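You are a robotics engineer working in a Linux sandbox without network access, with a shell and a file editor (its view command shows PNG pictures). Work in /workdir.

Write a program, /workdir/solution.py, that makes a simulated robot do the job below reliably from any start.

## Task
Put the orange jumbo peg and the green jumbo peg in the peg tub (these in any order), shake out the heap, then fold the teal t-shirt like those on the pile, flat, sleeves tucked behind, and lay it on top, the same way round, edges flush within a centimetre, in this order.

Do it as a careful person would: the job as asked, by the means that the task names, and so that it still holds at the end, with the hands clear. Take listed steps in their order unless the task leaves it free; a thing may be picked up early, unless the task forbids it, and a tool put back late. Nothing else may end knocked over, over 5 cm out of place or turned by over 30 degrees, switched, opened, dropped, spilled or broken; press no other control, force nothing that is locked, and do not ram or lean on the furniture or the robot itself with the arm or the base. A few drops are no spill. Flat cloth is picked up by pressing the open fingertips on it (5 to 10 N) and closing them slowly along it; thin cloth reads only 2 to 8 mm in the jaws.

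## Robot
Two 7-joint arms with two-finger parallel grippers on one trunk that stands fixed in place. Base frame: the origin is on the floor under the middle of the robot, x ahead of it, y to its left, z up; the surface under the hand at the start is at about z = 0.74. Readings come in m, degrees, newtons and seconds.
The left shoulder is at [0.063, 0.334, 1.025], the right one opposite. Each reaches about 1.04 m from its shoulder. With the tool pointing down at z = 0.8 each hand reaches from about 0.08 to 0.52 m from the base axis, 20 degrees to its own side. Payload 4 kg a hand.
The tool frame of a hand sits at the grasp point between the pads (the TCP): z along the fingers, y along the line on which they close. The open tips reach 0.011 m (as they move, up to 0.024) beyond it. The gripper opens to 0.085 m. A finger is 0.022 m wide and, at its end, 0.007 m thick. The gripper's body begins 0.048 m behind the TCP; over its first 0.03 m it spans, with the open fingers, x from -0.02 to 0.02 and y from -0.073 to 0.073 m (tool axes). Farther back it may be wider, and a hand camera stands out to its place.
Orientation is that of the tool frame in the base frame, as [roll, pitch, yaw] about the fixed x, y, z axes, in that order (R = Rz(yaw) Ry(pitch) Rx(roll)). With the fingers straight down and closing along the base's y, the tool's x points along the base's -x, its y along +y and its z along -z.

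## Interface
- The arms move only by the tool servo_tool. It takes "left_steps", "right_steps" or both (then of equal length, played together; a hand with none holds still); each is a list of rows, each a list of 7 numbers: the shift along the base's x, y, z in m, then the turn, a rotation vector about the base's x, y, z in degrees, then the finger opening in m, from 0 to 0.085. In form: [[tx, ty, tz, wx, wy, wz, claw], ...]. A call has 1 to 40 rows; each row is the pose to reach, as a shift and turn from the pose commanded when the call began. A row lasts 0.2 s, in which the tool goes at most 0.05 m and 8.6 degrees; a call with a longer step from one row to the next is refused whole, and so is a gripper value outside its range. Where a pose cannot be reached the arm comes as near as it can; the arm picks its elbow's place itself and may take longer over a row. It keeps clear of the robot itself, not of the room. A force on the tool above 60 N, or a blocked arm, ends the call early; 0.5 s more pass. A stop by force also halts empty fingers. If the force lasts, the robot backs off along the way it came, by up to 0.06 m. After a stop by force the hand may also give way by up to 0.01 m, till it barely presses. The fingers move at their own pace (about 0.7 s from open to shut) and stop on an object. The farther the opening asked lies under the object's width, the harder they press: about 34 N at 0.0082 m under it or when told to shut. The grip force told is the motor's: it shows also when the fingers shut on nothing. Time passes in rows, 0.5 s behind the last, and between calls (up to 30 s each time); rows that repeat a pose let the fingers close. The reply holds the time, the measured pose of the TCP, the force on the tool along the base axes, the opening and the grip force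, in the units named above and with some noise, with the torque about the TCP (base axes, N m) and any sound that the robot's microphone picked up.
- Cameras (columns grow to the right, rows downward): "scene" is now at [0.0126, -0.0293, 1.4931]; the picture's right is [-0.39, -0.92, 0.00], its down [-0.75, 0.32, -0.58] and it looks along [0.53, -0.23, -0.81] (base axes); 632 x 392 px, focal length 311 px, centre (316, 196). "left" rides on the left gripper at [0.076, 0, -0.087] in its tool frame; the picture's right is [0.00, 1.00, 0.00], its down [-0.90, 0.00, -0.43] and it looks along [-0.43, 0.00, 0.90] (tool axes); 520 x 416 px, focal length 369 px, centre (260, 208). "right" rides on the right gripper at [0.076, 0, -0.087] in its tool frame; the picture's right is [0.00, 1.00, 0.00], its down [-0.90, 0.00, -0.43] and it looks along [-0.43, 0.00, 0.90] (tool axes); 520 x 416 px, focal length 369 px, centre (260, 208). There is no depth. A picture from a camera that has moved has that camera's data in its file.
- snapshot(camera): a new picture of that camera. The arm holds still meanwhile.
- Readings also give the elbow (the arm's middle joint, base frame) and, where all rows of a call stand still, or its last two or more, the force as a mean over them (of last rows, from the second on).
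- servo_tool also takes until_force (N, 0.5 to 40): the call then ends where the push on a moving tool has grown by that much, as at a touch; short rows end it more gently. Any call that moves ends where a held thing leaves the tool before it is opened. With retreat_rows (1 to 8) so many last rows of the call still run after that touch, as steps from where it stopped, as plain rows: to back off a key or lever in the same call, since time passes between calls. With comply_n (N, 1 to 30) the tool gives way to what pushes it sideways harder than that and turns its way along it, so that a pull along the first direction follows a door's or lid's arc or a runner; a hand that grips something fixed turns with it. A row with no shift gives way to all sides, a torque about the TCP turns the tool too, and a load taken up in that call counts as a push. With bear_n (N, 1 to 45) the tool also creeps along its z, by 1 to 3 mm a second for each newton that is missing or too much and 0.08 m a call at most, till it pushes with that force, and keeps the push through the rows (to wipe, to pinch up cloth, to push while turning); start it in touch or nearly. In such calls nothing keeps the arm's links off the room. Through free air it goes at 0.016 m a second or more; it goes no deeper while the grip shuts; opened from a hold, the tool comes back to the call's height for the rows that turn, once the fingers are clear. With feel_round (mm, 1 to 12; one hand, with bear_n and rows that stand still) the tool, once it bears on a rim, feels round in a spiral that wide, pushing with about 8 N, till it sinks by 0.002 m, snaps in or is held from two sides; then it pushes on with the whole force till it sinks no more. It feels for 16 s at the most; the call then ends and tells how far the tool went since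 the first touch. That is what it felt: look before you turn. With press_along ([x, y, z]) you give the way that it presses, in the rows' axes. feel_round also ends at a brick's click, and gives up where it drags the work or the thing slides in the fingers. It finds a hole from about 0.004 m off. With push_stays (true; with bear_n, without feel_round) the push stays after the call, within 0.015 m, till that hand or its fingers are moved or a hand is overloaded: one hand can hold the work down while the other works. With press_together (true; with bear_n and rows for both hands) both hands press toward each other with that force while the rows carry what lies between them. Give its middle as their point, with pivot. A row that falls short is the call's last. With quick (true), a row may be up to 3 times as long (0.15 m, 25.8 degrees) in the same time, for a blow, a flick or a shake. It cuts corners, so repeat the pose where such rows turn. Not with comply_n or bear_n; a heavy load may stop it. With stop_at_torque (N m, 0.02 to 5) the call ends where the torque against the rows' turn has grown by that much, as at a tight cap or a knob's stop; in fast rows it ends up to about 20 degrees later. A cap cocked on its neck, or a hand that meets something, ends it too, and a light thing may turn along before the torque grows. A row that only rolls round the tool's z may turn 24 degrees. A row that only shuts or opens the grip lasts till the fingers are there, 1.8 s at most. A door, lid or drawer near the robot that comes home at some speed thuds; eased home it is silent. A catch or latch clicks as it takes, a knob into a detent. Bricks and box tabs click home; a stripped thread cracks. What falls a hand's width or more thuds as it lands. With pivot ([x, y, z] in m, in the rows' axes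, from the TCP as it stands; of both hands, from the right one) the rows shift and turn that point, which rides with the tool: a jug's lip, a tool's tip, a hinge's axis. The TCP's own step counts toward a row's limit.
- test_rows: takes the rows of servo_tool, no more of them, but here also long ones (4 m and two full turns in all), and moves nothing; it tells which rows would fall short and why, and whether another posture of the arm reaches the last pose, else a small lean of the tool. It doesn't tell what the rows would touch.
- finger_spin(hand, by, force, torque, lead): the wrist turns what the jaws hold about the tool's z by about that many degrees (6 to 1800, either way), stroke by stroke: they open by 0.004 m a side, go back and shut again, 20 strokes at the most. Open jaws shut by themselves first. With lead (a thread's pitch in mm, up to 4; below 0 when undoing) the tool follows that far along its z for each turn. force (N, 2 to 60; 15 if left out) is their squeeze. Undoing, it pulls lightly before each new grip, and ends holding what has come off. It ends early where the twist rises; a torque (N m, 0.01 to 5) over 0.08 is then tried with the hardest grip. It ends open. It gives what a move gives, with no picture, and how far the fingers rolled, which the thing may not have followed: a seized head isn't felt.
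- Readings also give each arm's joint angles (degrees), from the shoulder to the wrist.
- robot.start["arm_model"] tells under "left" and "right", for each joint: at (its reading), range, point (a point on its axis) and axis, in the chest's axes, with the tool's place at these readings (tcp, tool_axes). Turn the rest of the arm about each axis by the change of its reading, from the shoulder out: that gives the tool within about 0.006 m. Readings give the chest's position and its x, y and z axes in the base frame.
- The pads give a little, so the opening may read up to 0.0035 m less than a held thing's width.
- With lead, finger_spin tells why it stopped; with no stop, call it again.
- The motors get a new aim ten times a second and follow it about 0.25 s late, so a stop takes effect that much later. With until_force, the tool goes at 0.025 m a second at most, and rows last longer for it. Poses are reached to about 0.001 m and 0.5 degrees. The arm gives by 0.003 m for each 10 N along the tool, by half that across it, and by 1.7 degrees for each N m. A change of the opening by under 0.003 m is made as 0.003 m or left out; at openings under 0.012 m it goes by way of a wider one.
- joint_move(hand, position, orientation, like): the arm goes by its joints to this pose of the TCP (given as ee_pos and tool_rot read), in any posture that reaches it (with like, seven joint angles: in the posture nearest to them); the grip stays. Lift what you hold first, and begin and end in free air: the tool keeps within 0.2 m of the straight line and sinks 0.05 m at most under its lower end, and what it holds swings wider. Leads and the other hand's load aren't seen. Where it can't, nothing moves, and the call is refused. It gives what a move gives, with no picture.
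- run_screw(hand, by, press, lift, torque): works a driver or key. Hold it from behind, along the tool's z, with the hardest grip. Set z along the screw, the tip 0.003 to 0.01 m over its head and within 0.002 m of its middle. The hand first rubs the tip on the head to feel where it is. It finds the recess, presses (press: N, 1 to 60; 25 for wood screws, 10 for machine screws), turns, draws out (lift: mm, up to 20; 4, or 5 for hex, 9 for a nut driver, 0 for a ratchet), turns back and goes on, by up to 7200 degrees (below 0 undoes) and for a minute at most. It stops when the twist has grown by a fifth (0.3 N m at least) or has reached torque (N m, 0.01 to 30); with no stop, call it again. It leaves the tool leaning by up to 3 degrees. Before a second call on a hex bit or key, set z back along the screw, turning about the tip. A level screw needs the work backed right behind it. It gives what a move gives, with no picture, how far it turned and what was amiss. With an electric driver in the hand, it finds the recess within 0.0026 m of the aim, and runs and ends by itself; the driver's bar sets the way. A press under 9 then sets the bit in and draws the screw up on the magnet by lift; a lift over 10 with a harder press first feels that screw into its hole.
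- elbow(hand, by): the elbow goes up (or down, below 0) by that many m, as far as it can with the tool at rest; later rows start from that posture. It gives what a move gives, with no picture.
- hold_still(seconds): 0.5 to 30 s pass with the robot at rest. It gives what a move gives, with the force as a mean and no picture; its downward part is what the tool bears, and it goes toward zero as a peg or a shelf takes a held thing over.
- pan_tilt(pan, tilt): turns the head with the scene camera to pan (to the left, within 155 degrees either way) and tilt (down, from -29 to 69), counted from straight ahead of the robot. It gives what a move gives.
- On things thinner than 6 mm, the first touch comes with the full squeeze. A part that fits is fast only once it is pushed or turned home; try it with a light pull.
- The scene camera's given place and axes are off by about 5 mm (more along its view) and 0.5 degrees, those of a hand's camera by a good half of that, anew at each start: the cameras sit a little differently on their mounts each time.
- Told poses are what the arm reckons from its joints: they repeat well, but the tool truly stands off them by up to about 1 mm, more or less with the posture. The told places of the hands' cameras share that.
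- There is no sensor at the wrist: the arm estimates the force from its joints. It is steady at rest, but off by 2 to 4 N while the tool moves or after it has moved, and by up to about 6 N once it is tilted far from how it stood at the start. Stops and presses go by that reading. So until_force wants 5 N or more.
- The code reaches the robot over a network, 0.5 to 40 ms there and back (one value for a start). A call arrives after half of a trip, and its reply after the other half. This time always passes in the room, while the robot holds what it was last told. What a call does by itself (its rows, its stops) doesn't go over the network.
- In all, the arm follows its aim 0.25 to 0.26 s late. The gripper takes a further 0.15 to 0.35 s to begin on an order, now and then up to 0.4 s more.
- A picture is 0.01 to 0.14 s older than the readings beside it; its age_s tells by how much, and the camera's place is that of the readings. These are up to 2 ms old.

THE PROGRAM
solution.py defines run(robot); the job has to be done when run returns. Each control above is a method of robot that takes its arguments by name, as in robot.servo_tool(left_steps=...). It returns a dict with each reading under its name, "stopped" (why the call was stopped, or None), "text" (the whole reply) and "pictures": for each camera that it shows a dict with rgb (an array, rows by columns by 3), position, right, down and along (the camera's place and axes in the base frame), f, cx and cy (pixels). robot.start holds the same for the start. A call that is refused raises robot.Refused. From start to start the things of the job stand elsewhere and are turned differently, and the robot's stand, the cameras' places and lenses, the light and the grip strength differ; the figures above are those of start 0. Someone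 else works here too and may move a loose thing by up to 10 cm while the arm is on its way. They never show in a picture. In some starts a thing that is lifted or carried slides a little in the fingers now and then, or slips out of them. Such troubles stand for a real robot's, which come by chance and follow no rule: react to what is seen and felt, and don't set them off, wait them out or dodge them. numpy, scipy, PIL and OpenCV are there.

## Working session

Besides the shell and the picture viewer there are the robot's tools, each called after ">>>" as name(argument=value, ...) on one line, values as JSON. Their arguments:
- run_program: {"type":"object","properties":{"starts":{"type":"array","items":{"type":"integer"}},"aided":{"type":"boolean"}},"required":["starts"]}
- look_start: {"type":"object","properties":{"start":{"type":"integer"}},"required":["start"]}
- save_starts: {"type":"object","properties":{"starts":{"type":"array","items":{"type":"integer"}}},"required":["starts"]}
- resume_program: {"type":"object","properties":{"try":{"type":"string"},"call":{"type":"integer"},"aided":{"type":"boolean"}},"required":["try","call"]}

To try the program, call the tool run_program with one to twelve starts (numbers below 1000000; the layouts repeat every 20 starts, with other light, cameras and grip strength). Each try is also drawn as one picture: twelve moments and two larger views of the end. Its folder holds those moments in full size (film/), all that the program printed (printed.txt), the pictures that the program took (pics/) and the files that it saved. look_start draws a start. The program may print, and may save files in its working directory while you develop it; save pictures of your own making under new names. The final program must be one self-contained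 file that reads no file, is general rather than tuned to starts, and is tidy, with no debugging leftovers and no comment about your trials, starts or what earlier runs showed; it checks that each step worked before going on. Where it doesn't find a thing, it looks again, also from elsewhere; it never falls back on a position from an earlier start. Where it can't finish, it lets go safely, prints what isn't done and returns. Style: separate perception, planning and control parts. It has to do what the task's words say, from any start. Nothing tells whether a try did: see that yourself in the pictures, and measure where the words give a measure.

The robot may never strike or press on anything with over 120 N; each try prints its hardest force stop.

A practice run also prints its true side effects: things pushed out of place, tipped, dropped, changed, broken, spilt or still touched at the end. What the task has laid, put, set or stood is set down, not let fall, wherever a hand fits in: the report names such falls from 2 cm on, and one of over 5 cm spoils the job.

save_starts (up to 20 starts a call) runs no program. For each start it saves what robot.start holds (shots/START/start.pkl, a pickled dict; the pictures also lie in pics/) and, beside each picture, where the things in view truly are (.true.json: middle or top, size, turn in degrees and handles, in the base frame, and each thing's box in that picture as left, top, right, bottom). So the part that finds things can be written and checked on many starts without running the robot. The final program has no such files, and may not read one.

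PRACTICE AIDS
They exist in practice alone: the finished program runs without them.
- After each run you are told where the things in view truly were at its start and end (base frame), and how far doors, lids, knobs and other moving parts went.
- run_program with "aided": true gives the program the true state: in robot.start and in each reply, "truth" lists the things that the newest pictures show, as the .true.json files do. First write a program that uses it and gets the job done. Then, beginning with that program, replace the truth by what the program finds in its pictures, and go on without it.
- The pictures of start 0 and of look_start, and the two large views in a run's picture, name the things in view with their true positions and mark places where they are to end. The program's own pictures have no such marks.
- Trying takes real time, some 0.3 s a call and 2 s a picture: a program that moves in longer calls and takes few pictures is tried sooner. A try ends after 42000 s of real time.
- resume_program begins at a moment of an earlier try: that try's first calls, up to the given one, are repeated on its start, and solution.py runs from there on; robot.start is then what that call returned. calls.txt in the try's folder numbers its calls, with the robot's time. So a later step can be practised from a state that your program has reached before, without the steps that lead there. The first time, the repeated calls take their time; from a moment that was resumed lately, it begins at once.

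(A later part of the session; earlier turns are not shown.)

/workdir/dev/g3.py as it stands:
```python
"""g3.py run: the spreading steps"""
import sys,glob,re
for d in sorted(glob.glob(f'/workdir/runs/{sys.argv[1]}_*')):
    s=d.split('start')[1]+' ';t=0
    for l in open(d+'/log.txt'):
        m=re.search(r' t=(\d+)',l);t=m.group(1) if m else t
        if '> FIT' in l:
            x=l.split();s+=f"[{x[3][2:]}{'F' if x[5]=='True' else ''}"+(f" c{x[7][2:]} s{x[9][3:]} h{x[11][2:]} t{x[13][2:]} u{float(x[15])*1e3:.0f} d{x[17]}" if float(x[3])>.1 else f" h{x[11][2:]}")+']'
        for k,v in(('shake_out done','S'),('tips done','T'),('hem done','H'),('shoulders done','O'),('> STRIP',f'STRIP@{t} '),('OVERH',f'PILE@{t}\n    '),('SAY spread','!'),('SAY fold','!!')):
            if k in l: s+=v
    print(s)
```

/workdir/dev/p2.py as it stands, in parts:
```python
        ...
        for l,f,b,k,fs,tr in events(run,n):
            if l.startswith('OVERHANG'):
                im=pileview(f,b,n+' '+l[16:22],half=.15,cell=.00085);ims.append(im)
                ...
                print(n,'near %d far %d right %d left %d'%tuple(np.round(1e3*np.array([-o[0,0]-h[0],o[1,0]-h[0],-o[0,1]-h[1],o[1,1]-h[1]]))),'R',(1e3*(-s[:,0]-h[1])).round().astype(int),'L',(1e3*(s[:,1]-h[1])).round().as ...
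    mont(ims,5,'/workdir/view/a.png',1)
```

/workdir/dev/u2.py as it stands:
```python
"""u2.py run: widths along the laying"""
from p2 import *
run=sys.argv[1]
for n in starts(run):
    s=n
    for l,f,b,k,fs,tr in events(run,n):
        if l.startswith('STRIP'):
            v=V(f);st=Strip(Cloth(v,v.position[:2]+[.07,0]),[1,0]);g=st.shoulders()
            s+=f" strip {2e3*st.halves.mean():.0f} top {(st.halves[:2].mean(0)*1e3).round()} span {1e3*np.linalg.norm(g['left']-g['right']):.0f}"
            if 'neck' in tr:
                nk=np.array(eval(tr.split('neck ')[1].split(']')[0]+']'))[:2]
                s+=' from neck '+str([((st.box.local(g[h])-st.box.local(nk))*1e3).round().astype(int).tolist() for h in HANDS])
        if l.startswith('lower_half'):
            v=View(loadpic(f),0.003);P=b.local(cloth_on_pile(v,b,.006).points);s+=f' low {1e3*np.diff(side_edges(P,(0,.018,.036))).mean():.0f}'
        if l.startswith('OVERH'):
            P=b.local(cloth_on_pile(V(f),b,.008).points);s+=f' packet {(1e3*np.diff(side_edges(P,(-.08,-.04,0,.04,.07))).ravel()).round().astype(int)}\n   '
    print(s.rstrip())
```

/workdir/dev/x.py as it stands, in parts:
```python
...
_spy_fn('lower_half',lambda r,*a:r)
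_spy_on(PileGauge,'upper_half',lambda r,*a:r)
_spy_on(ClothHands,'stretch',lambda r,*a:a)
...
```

>>> run_program(starts=[252,253,254,255,256,257,258,259,261,262,265,266], aided=true)

```text
start 252: the program ran to its end; ended at 565 s after 217 calls; force stops 0; side effects: none; picture: runs/023_start252/film.png
truly, at the start (base frame, m): jumbo peg middle [0.526, -0.516, 0.756], turned -76.0 degrees; peg tub top [0.627, -0.501, 0.752], turned -81.0 degrees; jumbo peg middle [0.469, -0.525, 0.756], turned -87.0 degrees; teal t-shirt middle [0.569, -0.153, 0.772], its own corners (two of the hem, then the upper outer ends) [[0.565, -0.074, 0.741], [0.574, -0.146, 0.741], [0.471, -0.202, 0.741], [0.646, -0.098, 0.741]], the middle of its top edge [0.547, -0.237, 0.745], 21% lying open; folded pink t-shirt middle [0.455, 0.124, 0.771], turned -89.0 degrees; small wooden board middle [0.568, -0.51, 0.744], turned -81.0 degrees; folded yellow t-shirt middle [0.463, 0.126, 0.75], turned -91.0 degrees; peg tub middle [0.627, -0.501, 0.77], turned -81.0 degrees
truly, at the end (base frame, m): jumbo peg middle [0.604, -0.51, 0.76], turned -81.0 degrees; peg tub top [0.628, -0.501, 0.752], turned -81.0 degrees; jumbo peg middle [0.647, -0.503, 0.76], turned -80.0 degrees; teal t-shirt middle [0.447, 0.124, 0.795], its own corners (two of the hem, then the upper outer ends) [[0.528, 0.142, 0.793], [0.522, 0.086, 0.79], [0.48, 0.048, 0.795], [0.455, 0.206, 0.796]], the middle of its top edge [0.558, 0.124, 0.783], 27% lying open; small wooden board middle [0.568, -0.51, 0.744], turned -81.0 degrees; peg tub middle [0.628, -0.501, 0.77], turned -81.0 degrees
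neat True True
EXC TimeoutError: first cycle

start 253: the program ran to its end; ended at 582 s after 228 calls; force stops 0; side effects: none; picture: runs/023_start253/film.png
truly, at the start (base frame, m): jumbo peg middle [0.617, -0.307, 0.756], turned -93.0 degrees; peg tub top [0.718, -0.322, 0.752], turned -98.0 degrees; jumbo peg middle [0.559, -0.298, 0.756], turned -104.0 degrees; teal t-shirt middle [0.673, 0.05, 0.775], its own corners (two of the hem, then the upper outer ends) [[0.717, 0.043, 0.741], [0.667, 0.023, 0.742], [0.557, 0.041, 0.741], [0.713, 0.108, 0.741]], the middle of its top edge [0.644, 0.051, 0.796], 18% lying open; small wooden board middle [0.658, -0.313, 0.744], turned -98.0 degrees; folded pink t-shirt middle [0.578, 0.317, 0.771], turned -88.0 degrees; peg tub middle [0.718, -0.322, 0.77], turned -98.0 degrees; folded yellow t-shirt middle [0.587, 0.32, 0.75], turned -90.0 degrees
truly, at the end (base frame, m): jumbo peg middle [0.697, -0.321, 0.76], turned -98.0 degrees; peg tub top [0.718, -0.322, 0.752], turned -98.0 degrees; jumbo peg middle [0.739, -0.327, 0.76], turned -98.0 degrees; teal t-shirt middle [0.576, 0.318, 0.795], its own corners (two of the hem, then the upper outer ends) [[0.646, 0.319, 0.792], [0.649, 0.301, 0.8], [0.606, 0.211, 0.776], [0.588, 0.392, 0.784]], the middle of its top edge [0.688, 0.337, 0.783], 28% lying open; folded pink t-shirt middle [0.578, 0.317, 0.771], turned -88.0 degrees; folded yellow t-shirt middle [0.587, 0.32, 0.75], turned -90.0 degrees
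orange peg: a finger met something
neat False True
EXC TimeoutError: first cycle

start 254: the program ran to its end; ended at 583 s after 224 calls; force stops 0; side effects: none; picture: runs/023_start254/film.png
truly, at the start (base frame, m): jumbo peg middle [0.618, -0.53, 0.756], turned -76.0 degrees; peg tub top [0.719, -0.515, 0.752], turned -81.0 degrees; jumbo peg middle [0.56, -0.539, 0.756], turned -87.0 degrees; teal t-shirt middle [0.673, -0.149, 0.775], its own corners (two of the hem, then the upper outer ends) [[0.717, -0.157, 0.741], [0.667, -0.176, 0.742], [0.558, -0.159, 0.741], [0.713, -0.092, 0.741]], the middle of its top edge [0.644, -0.149, 0.796], 18% lying open; folded pink t-shirt middle [0.547, 0.132, 0.771], turned -89.0 degrees; folded yellow t-shirt middle [0.555, 0.134, 0.75], turned -91.0 degrees; small wooden board middle [0.659, -0.524, 0.744], turned -81.0 degrees
truly, at the end (base frame, m): jumbo peg middle [0.702, -0.516, 0.76], turned -83.0 degrees; peg tub top [0.721, -0.515, 0.752], turned -81.0 degrees; jumbo peg middle [0.745, -0.509, 0.76], turned -83.0 degrees; teal t-shirt middle [0.546, 0.128, 0.794], its own corners (two of the hem, then the upper outer ends) [[0.609, 0.153, 0.79], [0.603, 0.08, 0.79], [0.551, 0.161, 0.805], [0.586, 0.222, 0.781]], the middle of its top edge [0.665, 0.117, 0.777], 30% lying open
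neat False False
EXC TimeoutError: first cycle

start 255: the program ran to its end; ended at 555 s after 216 calls; force stops 0; side effects: none; picture: runs/023_start255/film.png
truly, at the start (base frame, m): jumbo peg middle [0.633, -0.253, 0.756], turned -100.0 degrees; peg tub top [0.732, -0.279, 0.752], turned -105.0 degrees; jumbo peg middle [0.577, -0.238, 0.756], turned -111.0 degrees; teal t-shirt middle [0.647, 0.05, 0.775], its own corners (two of the hem, then the upper outer ends) [[0.603, 0.057, 0.741], [0.653, 0.077, 0.742], [0.763, 0.06, 0.741], [0.607, -0.008, 0.741]], the middle of its top edge [0.677, 0.05, 0.796], 18% lying open; folded pink t-shirt middle [0.545, 0.291, 0.771], turned -90.0 degrees; folded yellow t-shirt middle [0.553, 0.292, 0.75], turned -92.0 degrees; small wooden board middle [0.674, -0.264, 0.744], turned -105.0 degrees; peg tub middle [0.732, -0.279, 0.77], turned -105.0 degrees
truly, at the end (base frame, m): jumbo peg middle [0.714, -0.275, 0.76], turned -104.0 degrees; peg tub top [0.737, -0.281, 0.752], turned -105.0 degrees; jumbo peg middle [0.755, -0.284, 0.76], turned -105.0 degrees; teal t-shirt middle [0.541, 0.295, 0.795], its own corners (two of the hem, then the upper outer ends) [[0.619, 0.33, 0.794], [0.6, 0.265, 0.79], [0.583, 0.232, 0.79], [0.557, 0.352, 0.797]], the middle of its top edge [0.642, 0.304, 0.784], 28% lying open; folded pink t-shirt middle [0.545, 0.291, 0.771], turned -90.0 degrees; folded yellow t-shirt middle [0.553, 0.292, 0.75], turned -92.0 degrees
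neat True True
EXC TimeoutError: first cycle

start 256: the program ran to its end; ended at 506 s after 199 calls; force stops 0; side effects: none; picture: runs/023_start256/film.png
truly, at the start (base frame, m): jumbo peg middle [0.585, -0.397, 0.756], turned -80.0 degrees; peg tub top [0.687, -0.389, 0.752], turned -85.0 degrees; jumbo peg middle [0.527, -0.402, 0.756], turned -91.0 degrees; teal t-shirt middle [0.619, -0.053, 0.772], its own corners (two of the hem, then the upper outer ends) [[0.615, 0.026, 0.741], [0.624, -0.046, 0.741], [0.521, -0.102, 0.741], [0.696, 0.002, 0.741]], the middle of its top edge [0.597, -0.137, 0.745], 21% lying open; small wooden board middle [0.627, -0.394, 0.744], turned -85.0 degrees; peg tub middle [0.687, -0.389, 0.77], turned -85.0 degrees; folded pink t-shirt middle [0.497, 0.232, 0.771], turned -89.0 degrees; folded yellow t-shirt middle [0.505, 0.234, 0.75], turned -91.0 degrees
truly, at the end (base frame, m): jumbo peg middle [0.667, -0.397, 0.76], turned -85.0 degrees; peg tub top [0.688, -0.389, 0.752], turned -85.0 degrees; jumbo peg middle [0.711, -0.394, 0.76], turned -84.0 degrees; teal t-shirt middle [0.497, 0.237, 0.793], its own corners (two of the hem, then the upper outer ends) [[0.566, 0.291, 0.788], [0.576, 0.137, 0.786], [0.537, 0.108, 0.773], [0.534, 0.319, 0.792]], the middle of its top edge [0.611, 0.249, 0.783], 33% lying open; folded pink t-shirt middle [0.497, 0.232, 0.771], turned -89.0 degrees; folded yellow t-shirt middle [0.505, 0.234, 0.75], turned -91.0 degrees
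neat False False
EXC TimeoutError: first cycle

start 257: the program ran to its end; ended at 573 s after 230 calls; force stops 0; side effects: none; picture: runs/023_start257/film.png
truly, at the start (base frame, m): jumbo peg middle [0.598, -0.492, 0.756], turned -102.0 degrees; peg tub top [0.695, -0.522, 0.752], turned -107.0 degrees; jumbo peg middle [0.543, -0.475, 0.756], turned -113.0 degrees; teal t-shirt middle [0.597, -0.15, 0.775], its own corners (two of the hem, then the upper outer ends) [[0.553, -0.143, 0.741], [0.603, -0.123, 0.742], [0.713, -0.141, 0.741], [0.557, -0.208, 0.741]], the middle of its top edge [0.627, -0.151, 0.796], 18% lying open; folded pink t-shirt middle [0.497, 0.131, 0.771], turned -89.0 degrees; folded yellow t-shirt middle [0.505, 0.133, 0.75], turned -91.0 degrees; small wooden board middle [0.638, -0.505, 0.744], turned -107.0 degrees
truly, at the end (base frame, m): jumbo peg middle [0.676, -0.517, 0.76], turned -108.0 degrees; peg tub top [0.697, -0.523, 0.752], turned -107.0 degrees; jumbo peg middle [0.717, -0.53, 0.76], turned -107.0 degrees; teal t-shirt middle [0.492, 0.13, 0.794], its own corners (two of the hem, then the upper outer ends) [[0.556, 0.131, 0.789], [0.56, 0.071, 0.791], [0.518, 0.048, 0.797], [0.539, 0.201, 0.791]], the middle of its top edge [0.613, 0.119, 0.782], 28% lying open
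neat True True
EXC TimeoutError: first cycle

start 258: the program ran to its end; ended at 508 s after 196 calls; force stops 0; side effects: none; picture: runs/023_start258/film.png
truly, at the start (base frame, m): jumbo peg middle [0.53, -0.357, 0.756], turned -87.0 degrees; peg tub top [0.632, -0.361, 0.752], turned -92.0 degrees; jumbo peg middle [0.472, -0.354, 0.756], turned -98.0 degrees; teal t-shirt middle [0.547, -0.05, 0.775], its own corners (two of the hem, then the upper outer ends) [[0.503, -0.043, 0.741], [0.553, -0.023, 0.742], [0.663, -0.04, 0.741], [0.507, -0.108, 0.741]], the middle of its top edge [0.577, -0.05, 0.796], 18% lying open; small wooden board middle [0.572, -0.359, 0.744], turned -92.0 degrees; peg tub middle [0.632, -0.361, 0.77], turned -92.0 degrees; folded pink t-shirt middle [0.447, 0.232, 0.771], turned -89.0 degrees; folded yellow t-shirt middle [0.455, 0.234, 0.75], turned -91.0 degrees
truly, at the end (base frame, m): jumbo peg middle [0.608, -0.364, 0.76], turned -91.0 degrees; peg tub top [0.633, -0.361, 0.752], turned -92.0 degrees; jumbo peg middle [0.652, -0.365, 0.76], turned -90.0 degrees; teal t-shirt middle [0.445, 0.228, 0.795], its own corners (two of the hem, then the upper outer ends) [[0.522, 0.249, 0.79], [0.519, 0.2, 0.79], [0.495, 0.167, 0.795], [0.472, 0.286, 0.791]], the middle of its top edge [0.554, 0.238, 0.783], 27% lying open; folded pink t-shirt middle [0.447, 0.232, 0.771], turned -89.0 degrees; small wooden board middle [0.572, -0.359, 0.744], turned -92.0 degrees; folded yellow t-shirt middle [0.455, 0.234, 0.75], turned -91.0 degrees; peg tub middle [0.633, -0.361, 0.77], turned -92.0 degrees
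neat False True
EXC TimeoutError: first cycle

start 259: the program ran to its end; ended at 579 s after 214 calls; force stops 0; side effects: none; picture: runs/023_start259/film.png
truly, at the start (base frame, m): jumbo peg middle [0.431, -0.474, 0.756], turned -95.0 degrees; peg tub top [0.531, -0.491, 0.752], turned -100.0 degrees; jumbo peg middle [0.374, -0.464, 0.756], turned -106.0 degrees; teal t-shirt middle [0.451, -0.097, 0.772], its own corners (two of the hem, then the upper outer ends) [[0.455, -0.176, 0.741], [0.446, -0.104, 0.741], [0.549, -0.047, 0.741], [0.374, -0.152, 0.741]], the middle of its top edge [0.473, -0.013, 0.745], 20% lying open; peg tub middle [0.531, -0.491, 0.77], turned -100.0 degrees; small wooden board middle [0.472, -0.481, 0.744], turned -100.0 degrees; folded pink t-shirt middle [0.357, 0.179, 0.771], turned -88.0 degrees; folded yellow t-shirt middle [0.367, 0.183, 0.75], turned -89.0 degrees
truly, at the end (base frame, m): jumbo peg middle [0.513, -0.488, 0.76], turned -101.0 degrees; peg tub top [0.531, -0.491, 0.752], turned -100.0 degrees; jumbo peg middle [0.553, -0.496, 0.76], turned -100.0 degrees; teal t-shirt middle [0.355, 0.178, 0.795], its own corners (two of the hem, then the upper outer ends) [[0.428, 0.202, 0.791], [0.426, 0.135, 0.792], [0.407, 0.129, 0.795], [0.388, 0.235, 0.793]], the middle of its top edge [0.464, 0.202, 0.784], 28% lying open; small wooden board middle [0.472, -0.481, 0.744], turned -100.0 degrees; peg tub middle [0.531, -0.491, 0.77], turned -100.0 degrees; leaflet middle [0.693, 0.732, 1.193], turned -90.0 degrees; folded pink t-shirt middle [0.357, 0.179, 0.771], turned -88.0 degrees; folded yellow t-shirt middle [0.367, 0.183, 0.75], turned -89.0 degrees
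neat True True
EXC TimeoutError: first cycle

start 261: the program ran to its end; ended at 573 s after 218 calls; force stops 0; side effects: none; picture: runs/023_start261/film.png
truly, at the start (base frame, m): jumbo peg middle [0.475, -0.389, 0.756], turned -81.0 degrees; peg tub top [0.577, -0.381, 0.752], turned -86.0 degrees; jumbo peg middle [0.417, -0.393, 0.756], turned -92.0 degrees; teal t-shirt middle [0.523, -0.1, 0.775], its own corners (two of the hem, then the upper outer ends) [[0.567, -0.107, 0.741], [0.517, -0.127, 0.742], [0.407, -0.109, 0.741], [0.563, -0.042, 0.741]], the middle of its top edge [0.494, -0.099, 0.796], 18% lying open; folded pink t-shirt middle [0.397, 0.181, 0.771], turned -89.0 degrees; folded yellow t-shirt middle [0.405, 0.183, 0.75], turned -91.0 degrees; small wooden board middle [0.517, -0.386, 0.744], turned -86.0 degrees; peg tub middle [0.577, -0.381, 0.77], turned -86.0 degrees
truly, at the end (base frame, m): jumbo peg middle [0.554, -0.38, 0.76], turned -89.0 degrees; peg tub top [0.575, -0.377, 0.752], turned -89.0 degrees; jumbo peg middle [0.596, -0.38, 0.76], turned -88.0 degrees; teal t-shirt middle [0.393, 0.177, 0.795], its own corners (two of the hem, then the upper outer ends) [[0.463, 0.187, 0.795], [0.461, 0.148, 0.79], [0.446, 0.088, 0.793], [0.441, 0.253, 0.789]], the middle of its top edge [0.497, 0.179, 0.783], 27% lying open; small wooden board middle [0.514, -0.379, 0.744], turned -89.0 degrees; peg tub middle [0.575, -0.377, 0.77], turned -89.0 degrees; folded pink t-shirt middle [0.397, 0.181, 0.771], turned -89.0 degrees; folded yellow t-shirt middle [0.405, 0.183, 0.75], turned -91.0 degrees
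neat True True
EXC TimeoutError: first cycle

start 262: the program ran to its end; ended at 563 s after 224 calls; force stops 0; side effects: none; picture: runs/023_start262/film.png
truly, at the start (base frame, m): jumbo peg middle [0.582, -0.474, 0.756], turned -100.0 degrees; peg tub top [0.68, -0.5, 0.752], turned -105.0 degrees; jumbo peg middle [0.526, -0.458, 0.756], turned -111.0 degrees; teal t-shirt middle [0.623, -0.15, 0.775], its own corners (two of the hem, then the upper outer ends) [[0.667, -0.157, 0.741], [0.617, -0.177, 0.742], [0.507, -0.159, 0.741], [0.663, -0.092, 0.741]], the middle of its top edge [0.594, -0.149, 0.796], 18% lying open; folded pink t-shirt middle [0.491, 0.112, 0.771], turned -88.0 degrees; folded yellow t-shirt middle [0.5, 0.115, 0.75], turned -89.0 degrees; small wooden board middle [0.622, -0.485, 0.744], turned -105.0 degrees; peg tub middle [0.68, -0.5, 0.77], turned -105.0 degrees
truly, at the end (base frame, m): jumbo peg middle [0.654, -0.5, 0.76], turned -106.0 degrees; peg tub top [0.681, -0.501, 0.752], turned -105.0 degrees; jumbo peg middle [0.697, -0.503, 0.76], turned -104.0 degrees; teal t-shirt middle [0.485, 0.107, 0.795], its own corners (two of the hem, then the upper outer ends) [[0.566, 0.145, 0.789], [0.566, 0.085, 0.794], [0.501, 0.038, 0.794], [0.497, 0.164, 0.79]], the middle of its top edge [0.59, 0.096, 0.783], 27% lying open; small wooden board middle [0.622, -0.485, 0.744], turned -105.0 degrees
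neat False False
EXC TimeoutError: first cycle

start 265: the program ran to its end; ended at 554 s after 214 calls; force stops 0; side effects: none; picture: runs/023_start265/film.png
truly, at the start (base frame, m): jumbo peg middle [0.541, -0.339, 0.756], turned -91.0 degrees; peg tub top [0.643, -0.35, 0.752], turned -96.0 degrees; jumbo peg middle [0.484, -0.333, 0.756], turned -102.0 degrees; teal t-shirt middle [0.551, -0.047, 0.772], its own corners (two of the hem, then the upper outer ends) [[0.555, -0.126, 0.741], [0.546, -0.054, 0.741], [0.649, 0.002, 0.741], [0.474, -0.102, 0.741]], the middle of its top edge [0.573, 0.037, 0.745], 20% lying open; folded pink t-shirt middle [0.456, 0.208, 0.771], turned -90.0 degrees; folded yellow t-shirt middle [0.464, 0.209, 0.75], turned -91.0 degrees; small wooden board middle [0.583, -0.343, 0.744], turned -96.0 degrees; peg tub middle [0.643, -0.35, 0.77], turned -96.0 degrees
truly, at the end (base frame, m): jumbo peg middle [0.627, -0.35, 0.76], turned -95.0 degrees; peg tub top [0.649, -0.351, 0.752], turned -97.0 degrees; jumbo peg middle [0.669, -0.356, 0.76], turned -97.0 degrees; teal t-shirt middle [0.455, 0.204, 0.794], its own corners (two of the hem, then the upper outer ends) [[0.537, 0.25, 0.791], [0.537, 0.15, 0.789], [0.499, 0.151, 0.79], [0.489, 0.251, 0.796]], the middle of its top edge [0.565, 0.188, 0.783], 31% lying open; folded pink t-shirt middle [0.456, 0.208, 0.771], turned -90.0 degrees; small wooden board middle [0.588, -0.344, 0.744], turned -97.0 degrees; folded yellow t-shirt middle [0.464, 0.209, 0.75], turned -91.0 degrees
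neat True True
EXC TimeoutError: first cycle

start 266: the program ran to its end; ended at 618 s after 219 calls; force stops 0; side effects: none; picture: runs/023_start266/film.png
truly, at the start (base frame, m): jumbo peg middle [0.463, -0.515, 0.756], turned -88.0 degrees; peg tub top [0.565, -0.521, 0.752], turned -93.0 degrees; jumbo peg middle [0.405, -0.512, 0.756], turned -99.0 degrees; teal t-shirt middle [0.497, -0.15, 0.775], its own corners (two of the hem, then the upper outer ends) [[0.453, -0.143, 0.741], [0.503, -0.123, 0.742], [0.613, -0.141, 0.741], [0.457, -0.208, 0.741]], the middle of its top edge [0.527, -0.151, 0.796], 18% lying open; small wooden board middle [0.505, -0.518, 0.744], turned -93.0 degrees; peg tub middle [0.565, -0.521, 0.77], turned -93.0 degrees; folded pink t-shirt middle [0.397, 0.131, 0.771], turned -89.0 degrees; folded yellow t-shirt middle [0.405, 0.133, 0.75], turned -91.0 degrees
truly, at the end (base frame, m): jumbo peg middle [0.544, -0.519, 0.76], turned -94.0 degrees; peg tub top [0.565, -0.521, 0.752], turned -93.0 degrees; jumbo peg middle [0.586, -0.522, 0.76], turned -94.0 degrees; teal t-shirt middle [0.647, -0.122, 0.747], its own corners (two of the hem, then the upper outer ends) [[0.525, -0.284, 0.742], [0.752, -0.381, 0.746], [0.532, -0.158, 0.757], [0.516, 0.061, 0.745]], the middle of its top edge [0.655, 0.072, 0.756], 57% lying open; leaflet middle [0.744, 0.682, 1.193], turned -90.0 degrees
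spreading the shirt: the right hand doesn't hold the shirt
EXC TimeoutError: cap
```

```bash
cd /workdir; for d in runs/023_*; do echo "== $d $(grep -o 'real=[0-9]*' $d/log.txt | tail -1)"; grep -E "STRIP|lower_half|upper_half|OVERH" $d/log.txt | sed 's/  > //; s/STRIP.*mean/S/; s/lower_half/L/; s/upper_half/U/; s/OVERHANG//' | tr '\n' ' '; echo; done; cd dev; python3 g3.py 023;  python3 u2.py 023; python3 p2.py 023; sed -i 's/mont(ims,5,/mont(ims,6 if len(ims)>15 else 5,/' p2.py; python3 p2.py 023 >/dev/null
```

```text
== runs/023_start252 real=5659
S 0.095 min 0.092 max 0.099 even True L [0.077 0.003] U [0.007 0.003]  U [0.014 0.004]  U [-0.002  0.003]   misfit 0.0068 off 0.0082 rough 0.051  misfit 0.0068 off 0.0062 rough 0.056 
== runs/023_start253 real=5667
S 0.092 min 0.085 max 0.101 even True L [ 0.083 -0.   ] U [0.014 0.003]  U [ 0.008 -0.006]  U [ 0.005 -0.004]   misfit 0.0098 off 0.0141 rough 0.044  misfit 0.0098 off 0.0141 rough 0.043 
== runs/023_start254 real=6175
S 0.097 min 0.090 max 0.106 even True L [ 0.083 -0.016] L [ 0.073 -0.008] L [ 0.071 -0.005] U [ 0.014 -0.011]  U [ 0.007 -0.006]  U [ 0.002 -0.004]   misfit 0.0089 off 0.0221 rough 0.088  misfit 0.0089 off 0.0201 rough 0.092 
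== runs/023_start255 real=5631
S 0.096 min 0.092 max 0.099 even True L [ 0.076 -0.013] L [0.083 0.004] U [0.004 0.005]   misfit 0.0064 off 0.0040 rough 0.052  misfit 0.0064 off 0.0040 rough 0.054 
== runs/023_start256 real=5308
S 0.103 min 0.090 max 0.120 even True L [0.092 0.004] L [ 0.083 -0.002] U [-0.025 -0.004]  U [-0.001 -0.003]   misfit 0.0273 off 0.0160 rough 0.231  misfit 0.0274 off 0.0160 rough 0.213 
== runs/023_start257 real=6065
S 0.092 min 0.089 max 0.108 even True L [ 0.071 -0.012] L [ 0.079 -0.006] L [ 0.077 -0.   ] U [ 0.008 -0.002]  U [ 0.008 -0.   ]  U [0.001 0.002]   misfit 0.0077 off 0.0020 rough 0.043  misfit 0.0072 off 0.0020 rough 0.044 
== runs/023_start258 real=5181
S 0.093 min 0.088 max 0.102 even True L [0.082 0.014] L [ 0.084 -0.001] U [ 0.005 -0.004]   misfit 0.0089 off 0.0041 rough 0.088  misfit 0.0092 off 0.0041 rough 0.069 
== runs/023_start259 real=5608
S 0.095 min 0.087 max 0.101 even True L [ 0.079 -0.   ] U [ 0.    -0.006]  U [ 0.001 -0.005]   misfit 0.0066 off 0.0084 rough 0.067  misfit 0.0066 off 0.0084 rough 0.074 
== runs/023_start261 real=5800
S 0.096 min 0.089 max 0.102 even True L [0.076 0.011] L [ 0.091 -0.002] L [ 0.079 -0.002] U [-0.002  0.001]   misfit 0.0049 off 0.0061 rough 0.064  misfit 0.0051 off 0.0041 rough 0.061 
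== runs/023_start262 real=6013
S 0.089 min 0.082 max 0.094 even True L [ 0.07 -0.01] L [0.077 0.002] U [0.02  0.004]  U [0.013 0.001]  U [-0.002 -0.   ]   misfit 0.0104 off 0.0076 rough 0.048  misfit 0.0108 off 0.0076 rough 0.061 
== runs/023_start265 real=5898
S 0.095 min 0.089 max 0.102 even True L [0.063 0.001] L [0.08  0.003] U [ 0.006 -0.002]  U [ 0.002 -0.002]   misfit 0.0077 off 0.0041 rough 0.052  misfit 0.0081 off 0.0040 rough 0.057 
== runs/023_start266 real=7819

252 [029 h42]S[100F h65]T[107 c75 s03 h92 t40 u108 d-172]H[132 c94 s03 h93 t59 u6 d90]H[136 c96 s08 h89 t74 u-2 d4]STRIP@453 PILE@523
    PILE@560
    
253 [026 h46]S[086 h57]T[106 c76 s03 h94 t43 u97 d-173]H[137 c97 s12 h90 t79 u-3 d96]H[139 c97 s10 h93 t77 u-2 d8]STRIP@480 PILE@545
    PILE@579
    
254 [027 h46]S[071F h69]T[112 c81 s02 h91 t38 u68 d-155]H[122 c88 s02 h83 t71 u35 d92]H[143 c97 s22 h94 t71 u-9 d4]STRIP@454 PILE@542
    PILE@579
    
255 [026 h46]S[097F h63]T[102 c71 s02 h87 t41 u111 d-166]H[119 c86 s02 h84 t43 u41 d90]H[136 c96 s08 h88 t75 u-1 d8]STRIP@457 PILE@519
    PILE@553
    
256 [030 h42]S[107 c75 s04 h97 t36 u103 d-161]H[130 c90 s03 h97 t67 u34 d6]O[132 c98 s14 h97 t71 u-4 d8]STRIP@395 PILE@467
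    PILE@503
    
257 [026 h43]S[084F h60]T[113 c78 s02 h90 t41 u86 d-162]H[137 c96 s12 h88 t72 u-5 d91]H[136 c95 s08 h80 t76 u-0 d1]STRIP@447 PILE@531
    PILE@569
    
258 [026 h46]S[108 c77 s03 h94 t74 u88 d-164]H[125 c90 s03 h96 t62 u37 d93]H[137 c96 s09 h89 t74 u-0 d3]STRIP@407 PILE@468
    PILE@504
    
259 [029 h41]S[099F h65]T[101 c71 s02 h92 t39 u121 d-166]H[137 c97 s09 h91 t77 u-3 d91]H[139 c98 s14 h94 t77 u-3 d4]STRIP@473 PILE@534
    PILE@574
    
261 [027 h46]S[093F h60]T[094 h87]H[115 c84 s02 h95 t43 u55 d89]H[141 c99 s20 h94 t78 u-6 d4]STRIP@451 PILE@529
    PILE@568
    
262 [026 h46]S[088F h57]T[096 h88]H[132 c93 s03 h94 t63 u8 d89]H[135 c95 s06 h87 t78 u-0 d4]STRIP@446 PILE@521
    PILE@559
    
265 [029 h41]S[094F h62]T[104 c73 s02 h90 t39 u108 d-176]H[116 c83 s01 h90 t53 u56 d92]H[138 c97 s08 h96 t79 u-2 d4]STRIP@446 PILE@514
    PILE@550
    
266 [026 h45]S[100F h61]T[104 c73 s03 h86 t39 u112 d-165]H[124F c87 s02 h90 t78 u41 d6]H[116 c83 s05 h91 t75 u61 d90]H[121 c85 s06 h91 t68 u52 d-1]![024 h44]S[085 h55]
252 strip 191 top [93. 95.] span 150 from neck [[18, 73], [18, -77]] low 178 packet [178 180 188 186 188]
    packet [178 180 188 188 188]
253 strip 185 top [92. 91.] span 145 from neck [[18, 69], [18, -76]] low 156 packet [165 170 187 190 180]
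    packet [165 172 188 188 180]
254 strip 194 top [93. 91.] span 146 from neck [[35, 90], [35, -56]] low 179 low 184 low 188 packet [176 180 180 200 172]
    packet [176 178 182 200 178]
255 strip 192 top [93. 96.] span 151 from neck [[18, 79], [18, -72]] low 197 low 185 packet [186 184 184 184 180]
    packet [186 184 184 184 180]
256 strip 205 top [ 90. 106.] span 150 from neck [[25, 74], [25, -76]] low 207 low 206 packet [204 204 218 236 232]
    packet [204 206 220 238 228]
257 strip 185 top [91. 92.] span 145 from neck [[20, 81], [20, -64]] low 182 low 187 low 184 packet [176 178 176 178 178]
    packet [176 178 176 178 180]
258 strip 187 top [88. 90.] span 140 from neck [[17, 69], [17, -71]] low 176 low 175 packet [172 170 174 178 180]
    packet [172 170 174 178 182]
259 strip 190 top [88. 95.] span 145 from neck [[19, 63], [19, -82]] low 186 packet [177 185 192 191 196]
    packet [177 185 192 193 196]
261 strip 193 top [92. 97.] span 151 from neck [[18, 74], [18, -77]] low 174 low 177 low 175 packet [178 180 180 182 176]
    packet [178 180 180 182 180]
262 strip 178 top [85. 92.] span 138 from neck [[22, 74], [22, -65]] low 175 low 177 packet [182 183 187 191 193]
    packet [182 185 189 191 193]
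265 strip 191 top [91. 89.] span 142 from neck [[21, 78], [21, -64]] low 199 low 198 packet [198 196 198 196 198]
    packet [198 196 198 196 196]
266
252 near 0 far -5 right 3 left 3 R [-6 -6 -6 -3 -1  0 -2  1] L [-1  1  0  2  3  3  2  0] print [-10.   8.] top 0.819
252 near 0 far -5 right 3 left 3 R [-6 -6 -6 -3 -1  2  0  3] L [-1  1  0  2  3  3  2  0] print [-10.   6.] top 0.819
253 near -2 far 5 right 5 left 6 R [-16 -15 -14 -13   0   7   5  -4] L [-5 -2 -1  0  2  1 -1  1] print [-1. 14.] top 0.816
253 near -2 far 5 right 5 left 7 R [-16 -13 -12 -13   0   7   3  -4] L [-5 -2 -1  0  3  3  0  2] print [-1. 14.] top 0.815
254 near -2 far 7 right 9 left 3 R [-1  0  2  3  6  8 11 -3] L [ -8  -9  -7  -8 -10   5   4  -4] print [  3. -22.] top 0.816
254 near -2 far 5 right 9 left 3 R [-1  0  0  3  6  8 11 -1] L [-8 -9 -7 -8 -9  5  4 -4] print [  3. -20.] top 0.814
255 near -2 far 4 right -6 left 6 R [-6 -8 -8 -7 -7 -7 -6 -6] L [6 6 6 5 5 5 4 2] print [-2.  4.] top 0.828
255 near -2 far 4 right -6 left 6 R [-7 -8 -8 -7 -7 -7 -6 -6] L [6 6 6 5 5 5 4 4] print [-2.  4.] top 0.828
256 near -2 far 6 right 27 left 23 R [ 7  5  6  8 15 21 30 26] L [10 12 12 13 16 18 20 19] print [-2. 16.] top 0.818
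256 near -2 far 6 right 27 left 23 R [ 7  5  8  8 17 21 30 26] L [10 12 12 15 17 20 22 19] print [-4. 16.] top 0.815
257 near -1 far 8 right 4 left 2 R [-11  -9  -6  -5  -5  -4  -2   1] L [ 2 -1 -2 -4 -5 -5 -6 -5] print [0. 2.] top 0.818
257 near -1 far 8 right 4 left 2 R [-11  -9  -6  -5  -5  -4  -2   1] L [ 2 -1 -2 -4 -5 -5 -6 -5] print [0. 2.] top 0.815
258 near -6 far 9 right 2 left -2 R [ 3  1  2  0  1 -1  0  0] L [-13 -14 -14 -13 -10  -8  -5  -3] print [-6.  4.] top 0.826
258 near -5 far 11 right 2 left -1 R [ 3  1  2  0  1 -1  0  0] L [-13 -14 -14 -11  -9  -8  -4  -3] print [-6.  4.] top 0.816
259 near -2 far 7 right 6 left 3 R [-1  1  4  5  6  6  7  6] L [-11  -9  -7  -5  -2  -1  -4   0] print [-5.  8.] top 0.822
259 near -2 far 7 right 6 left 5 R [-1  1  4  5  6  6  7  6] L [-11  -9  -8  -5  -2  -1  -2   2] print [-5.  8.] top 0.821
261 near -3 far 2 right 1 left -3 R [ 0  1 -1 -2 -3 -4  0 -5] L [-8 -7 -6 -4 -3 -4 -4 -3] print [-4.  6.] top 0.82 
261 near -4 far 2 right 1 left -3 R [ 0  1  0 -2 -3 -4  0 -3] L [-9 -7 -6 -4 -3 -4 -4 -3] print [-4.  4.] top 0.819
262 near -3 far -6 right 10 left 2 R [-8 -9 -8 -3 -1  2  5  6] L [ 3  3  3  2  1 -1 -2 -3] print [-8. -8.] top 0.823
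262 near -3 far -6 right 10 left 3 R [-8 -9 -6 -3  1  2  5  6] L [ 3  3  3  2  1 -1 -2 -3] print [-8. -8.] top 0.82 
265 near -7 far 5 right 8 left 7 R [6 6 7 7 8 8 6 7] L [7 5 4 4 5 5 5 4] print [-4.  4.] top 0.818
265 near -7 far 5 right 7 left 7 R [6 6 7 7 8 8 6 7] L [7 5 4 4 5 5 5 4] print [-2.  4.] top 0.817
```

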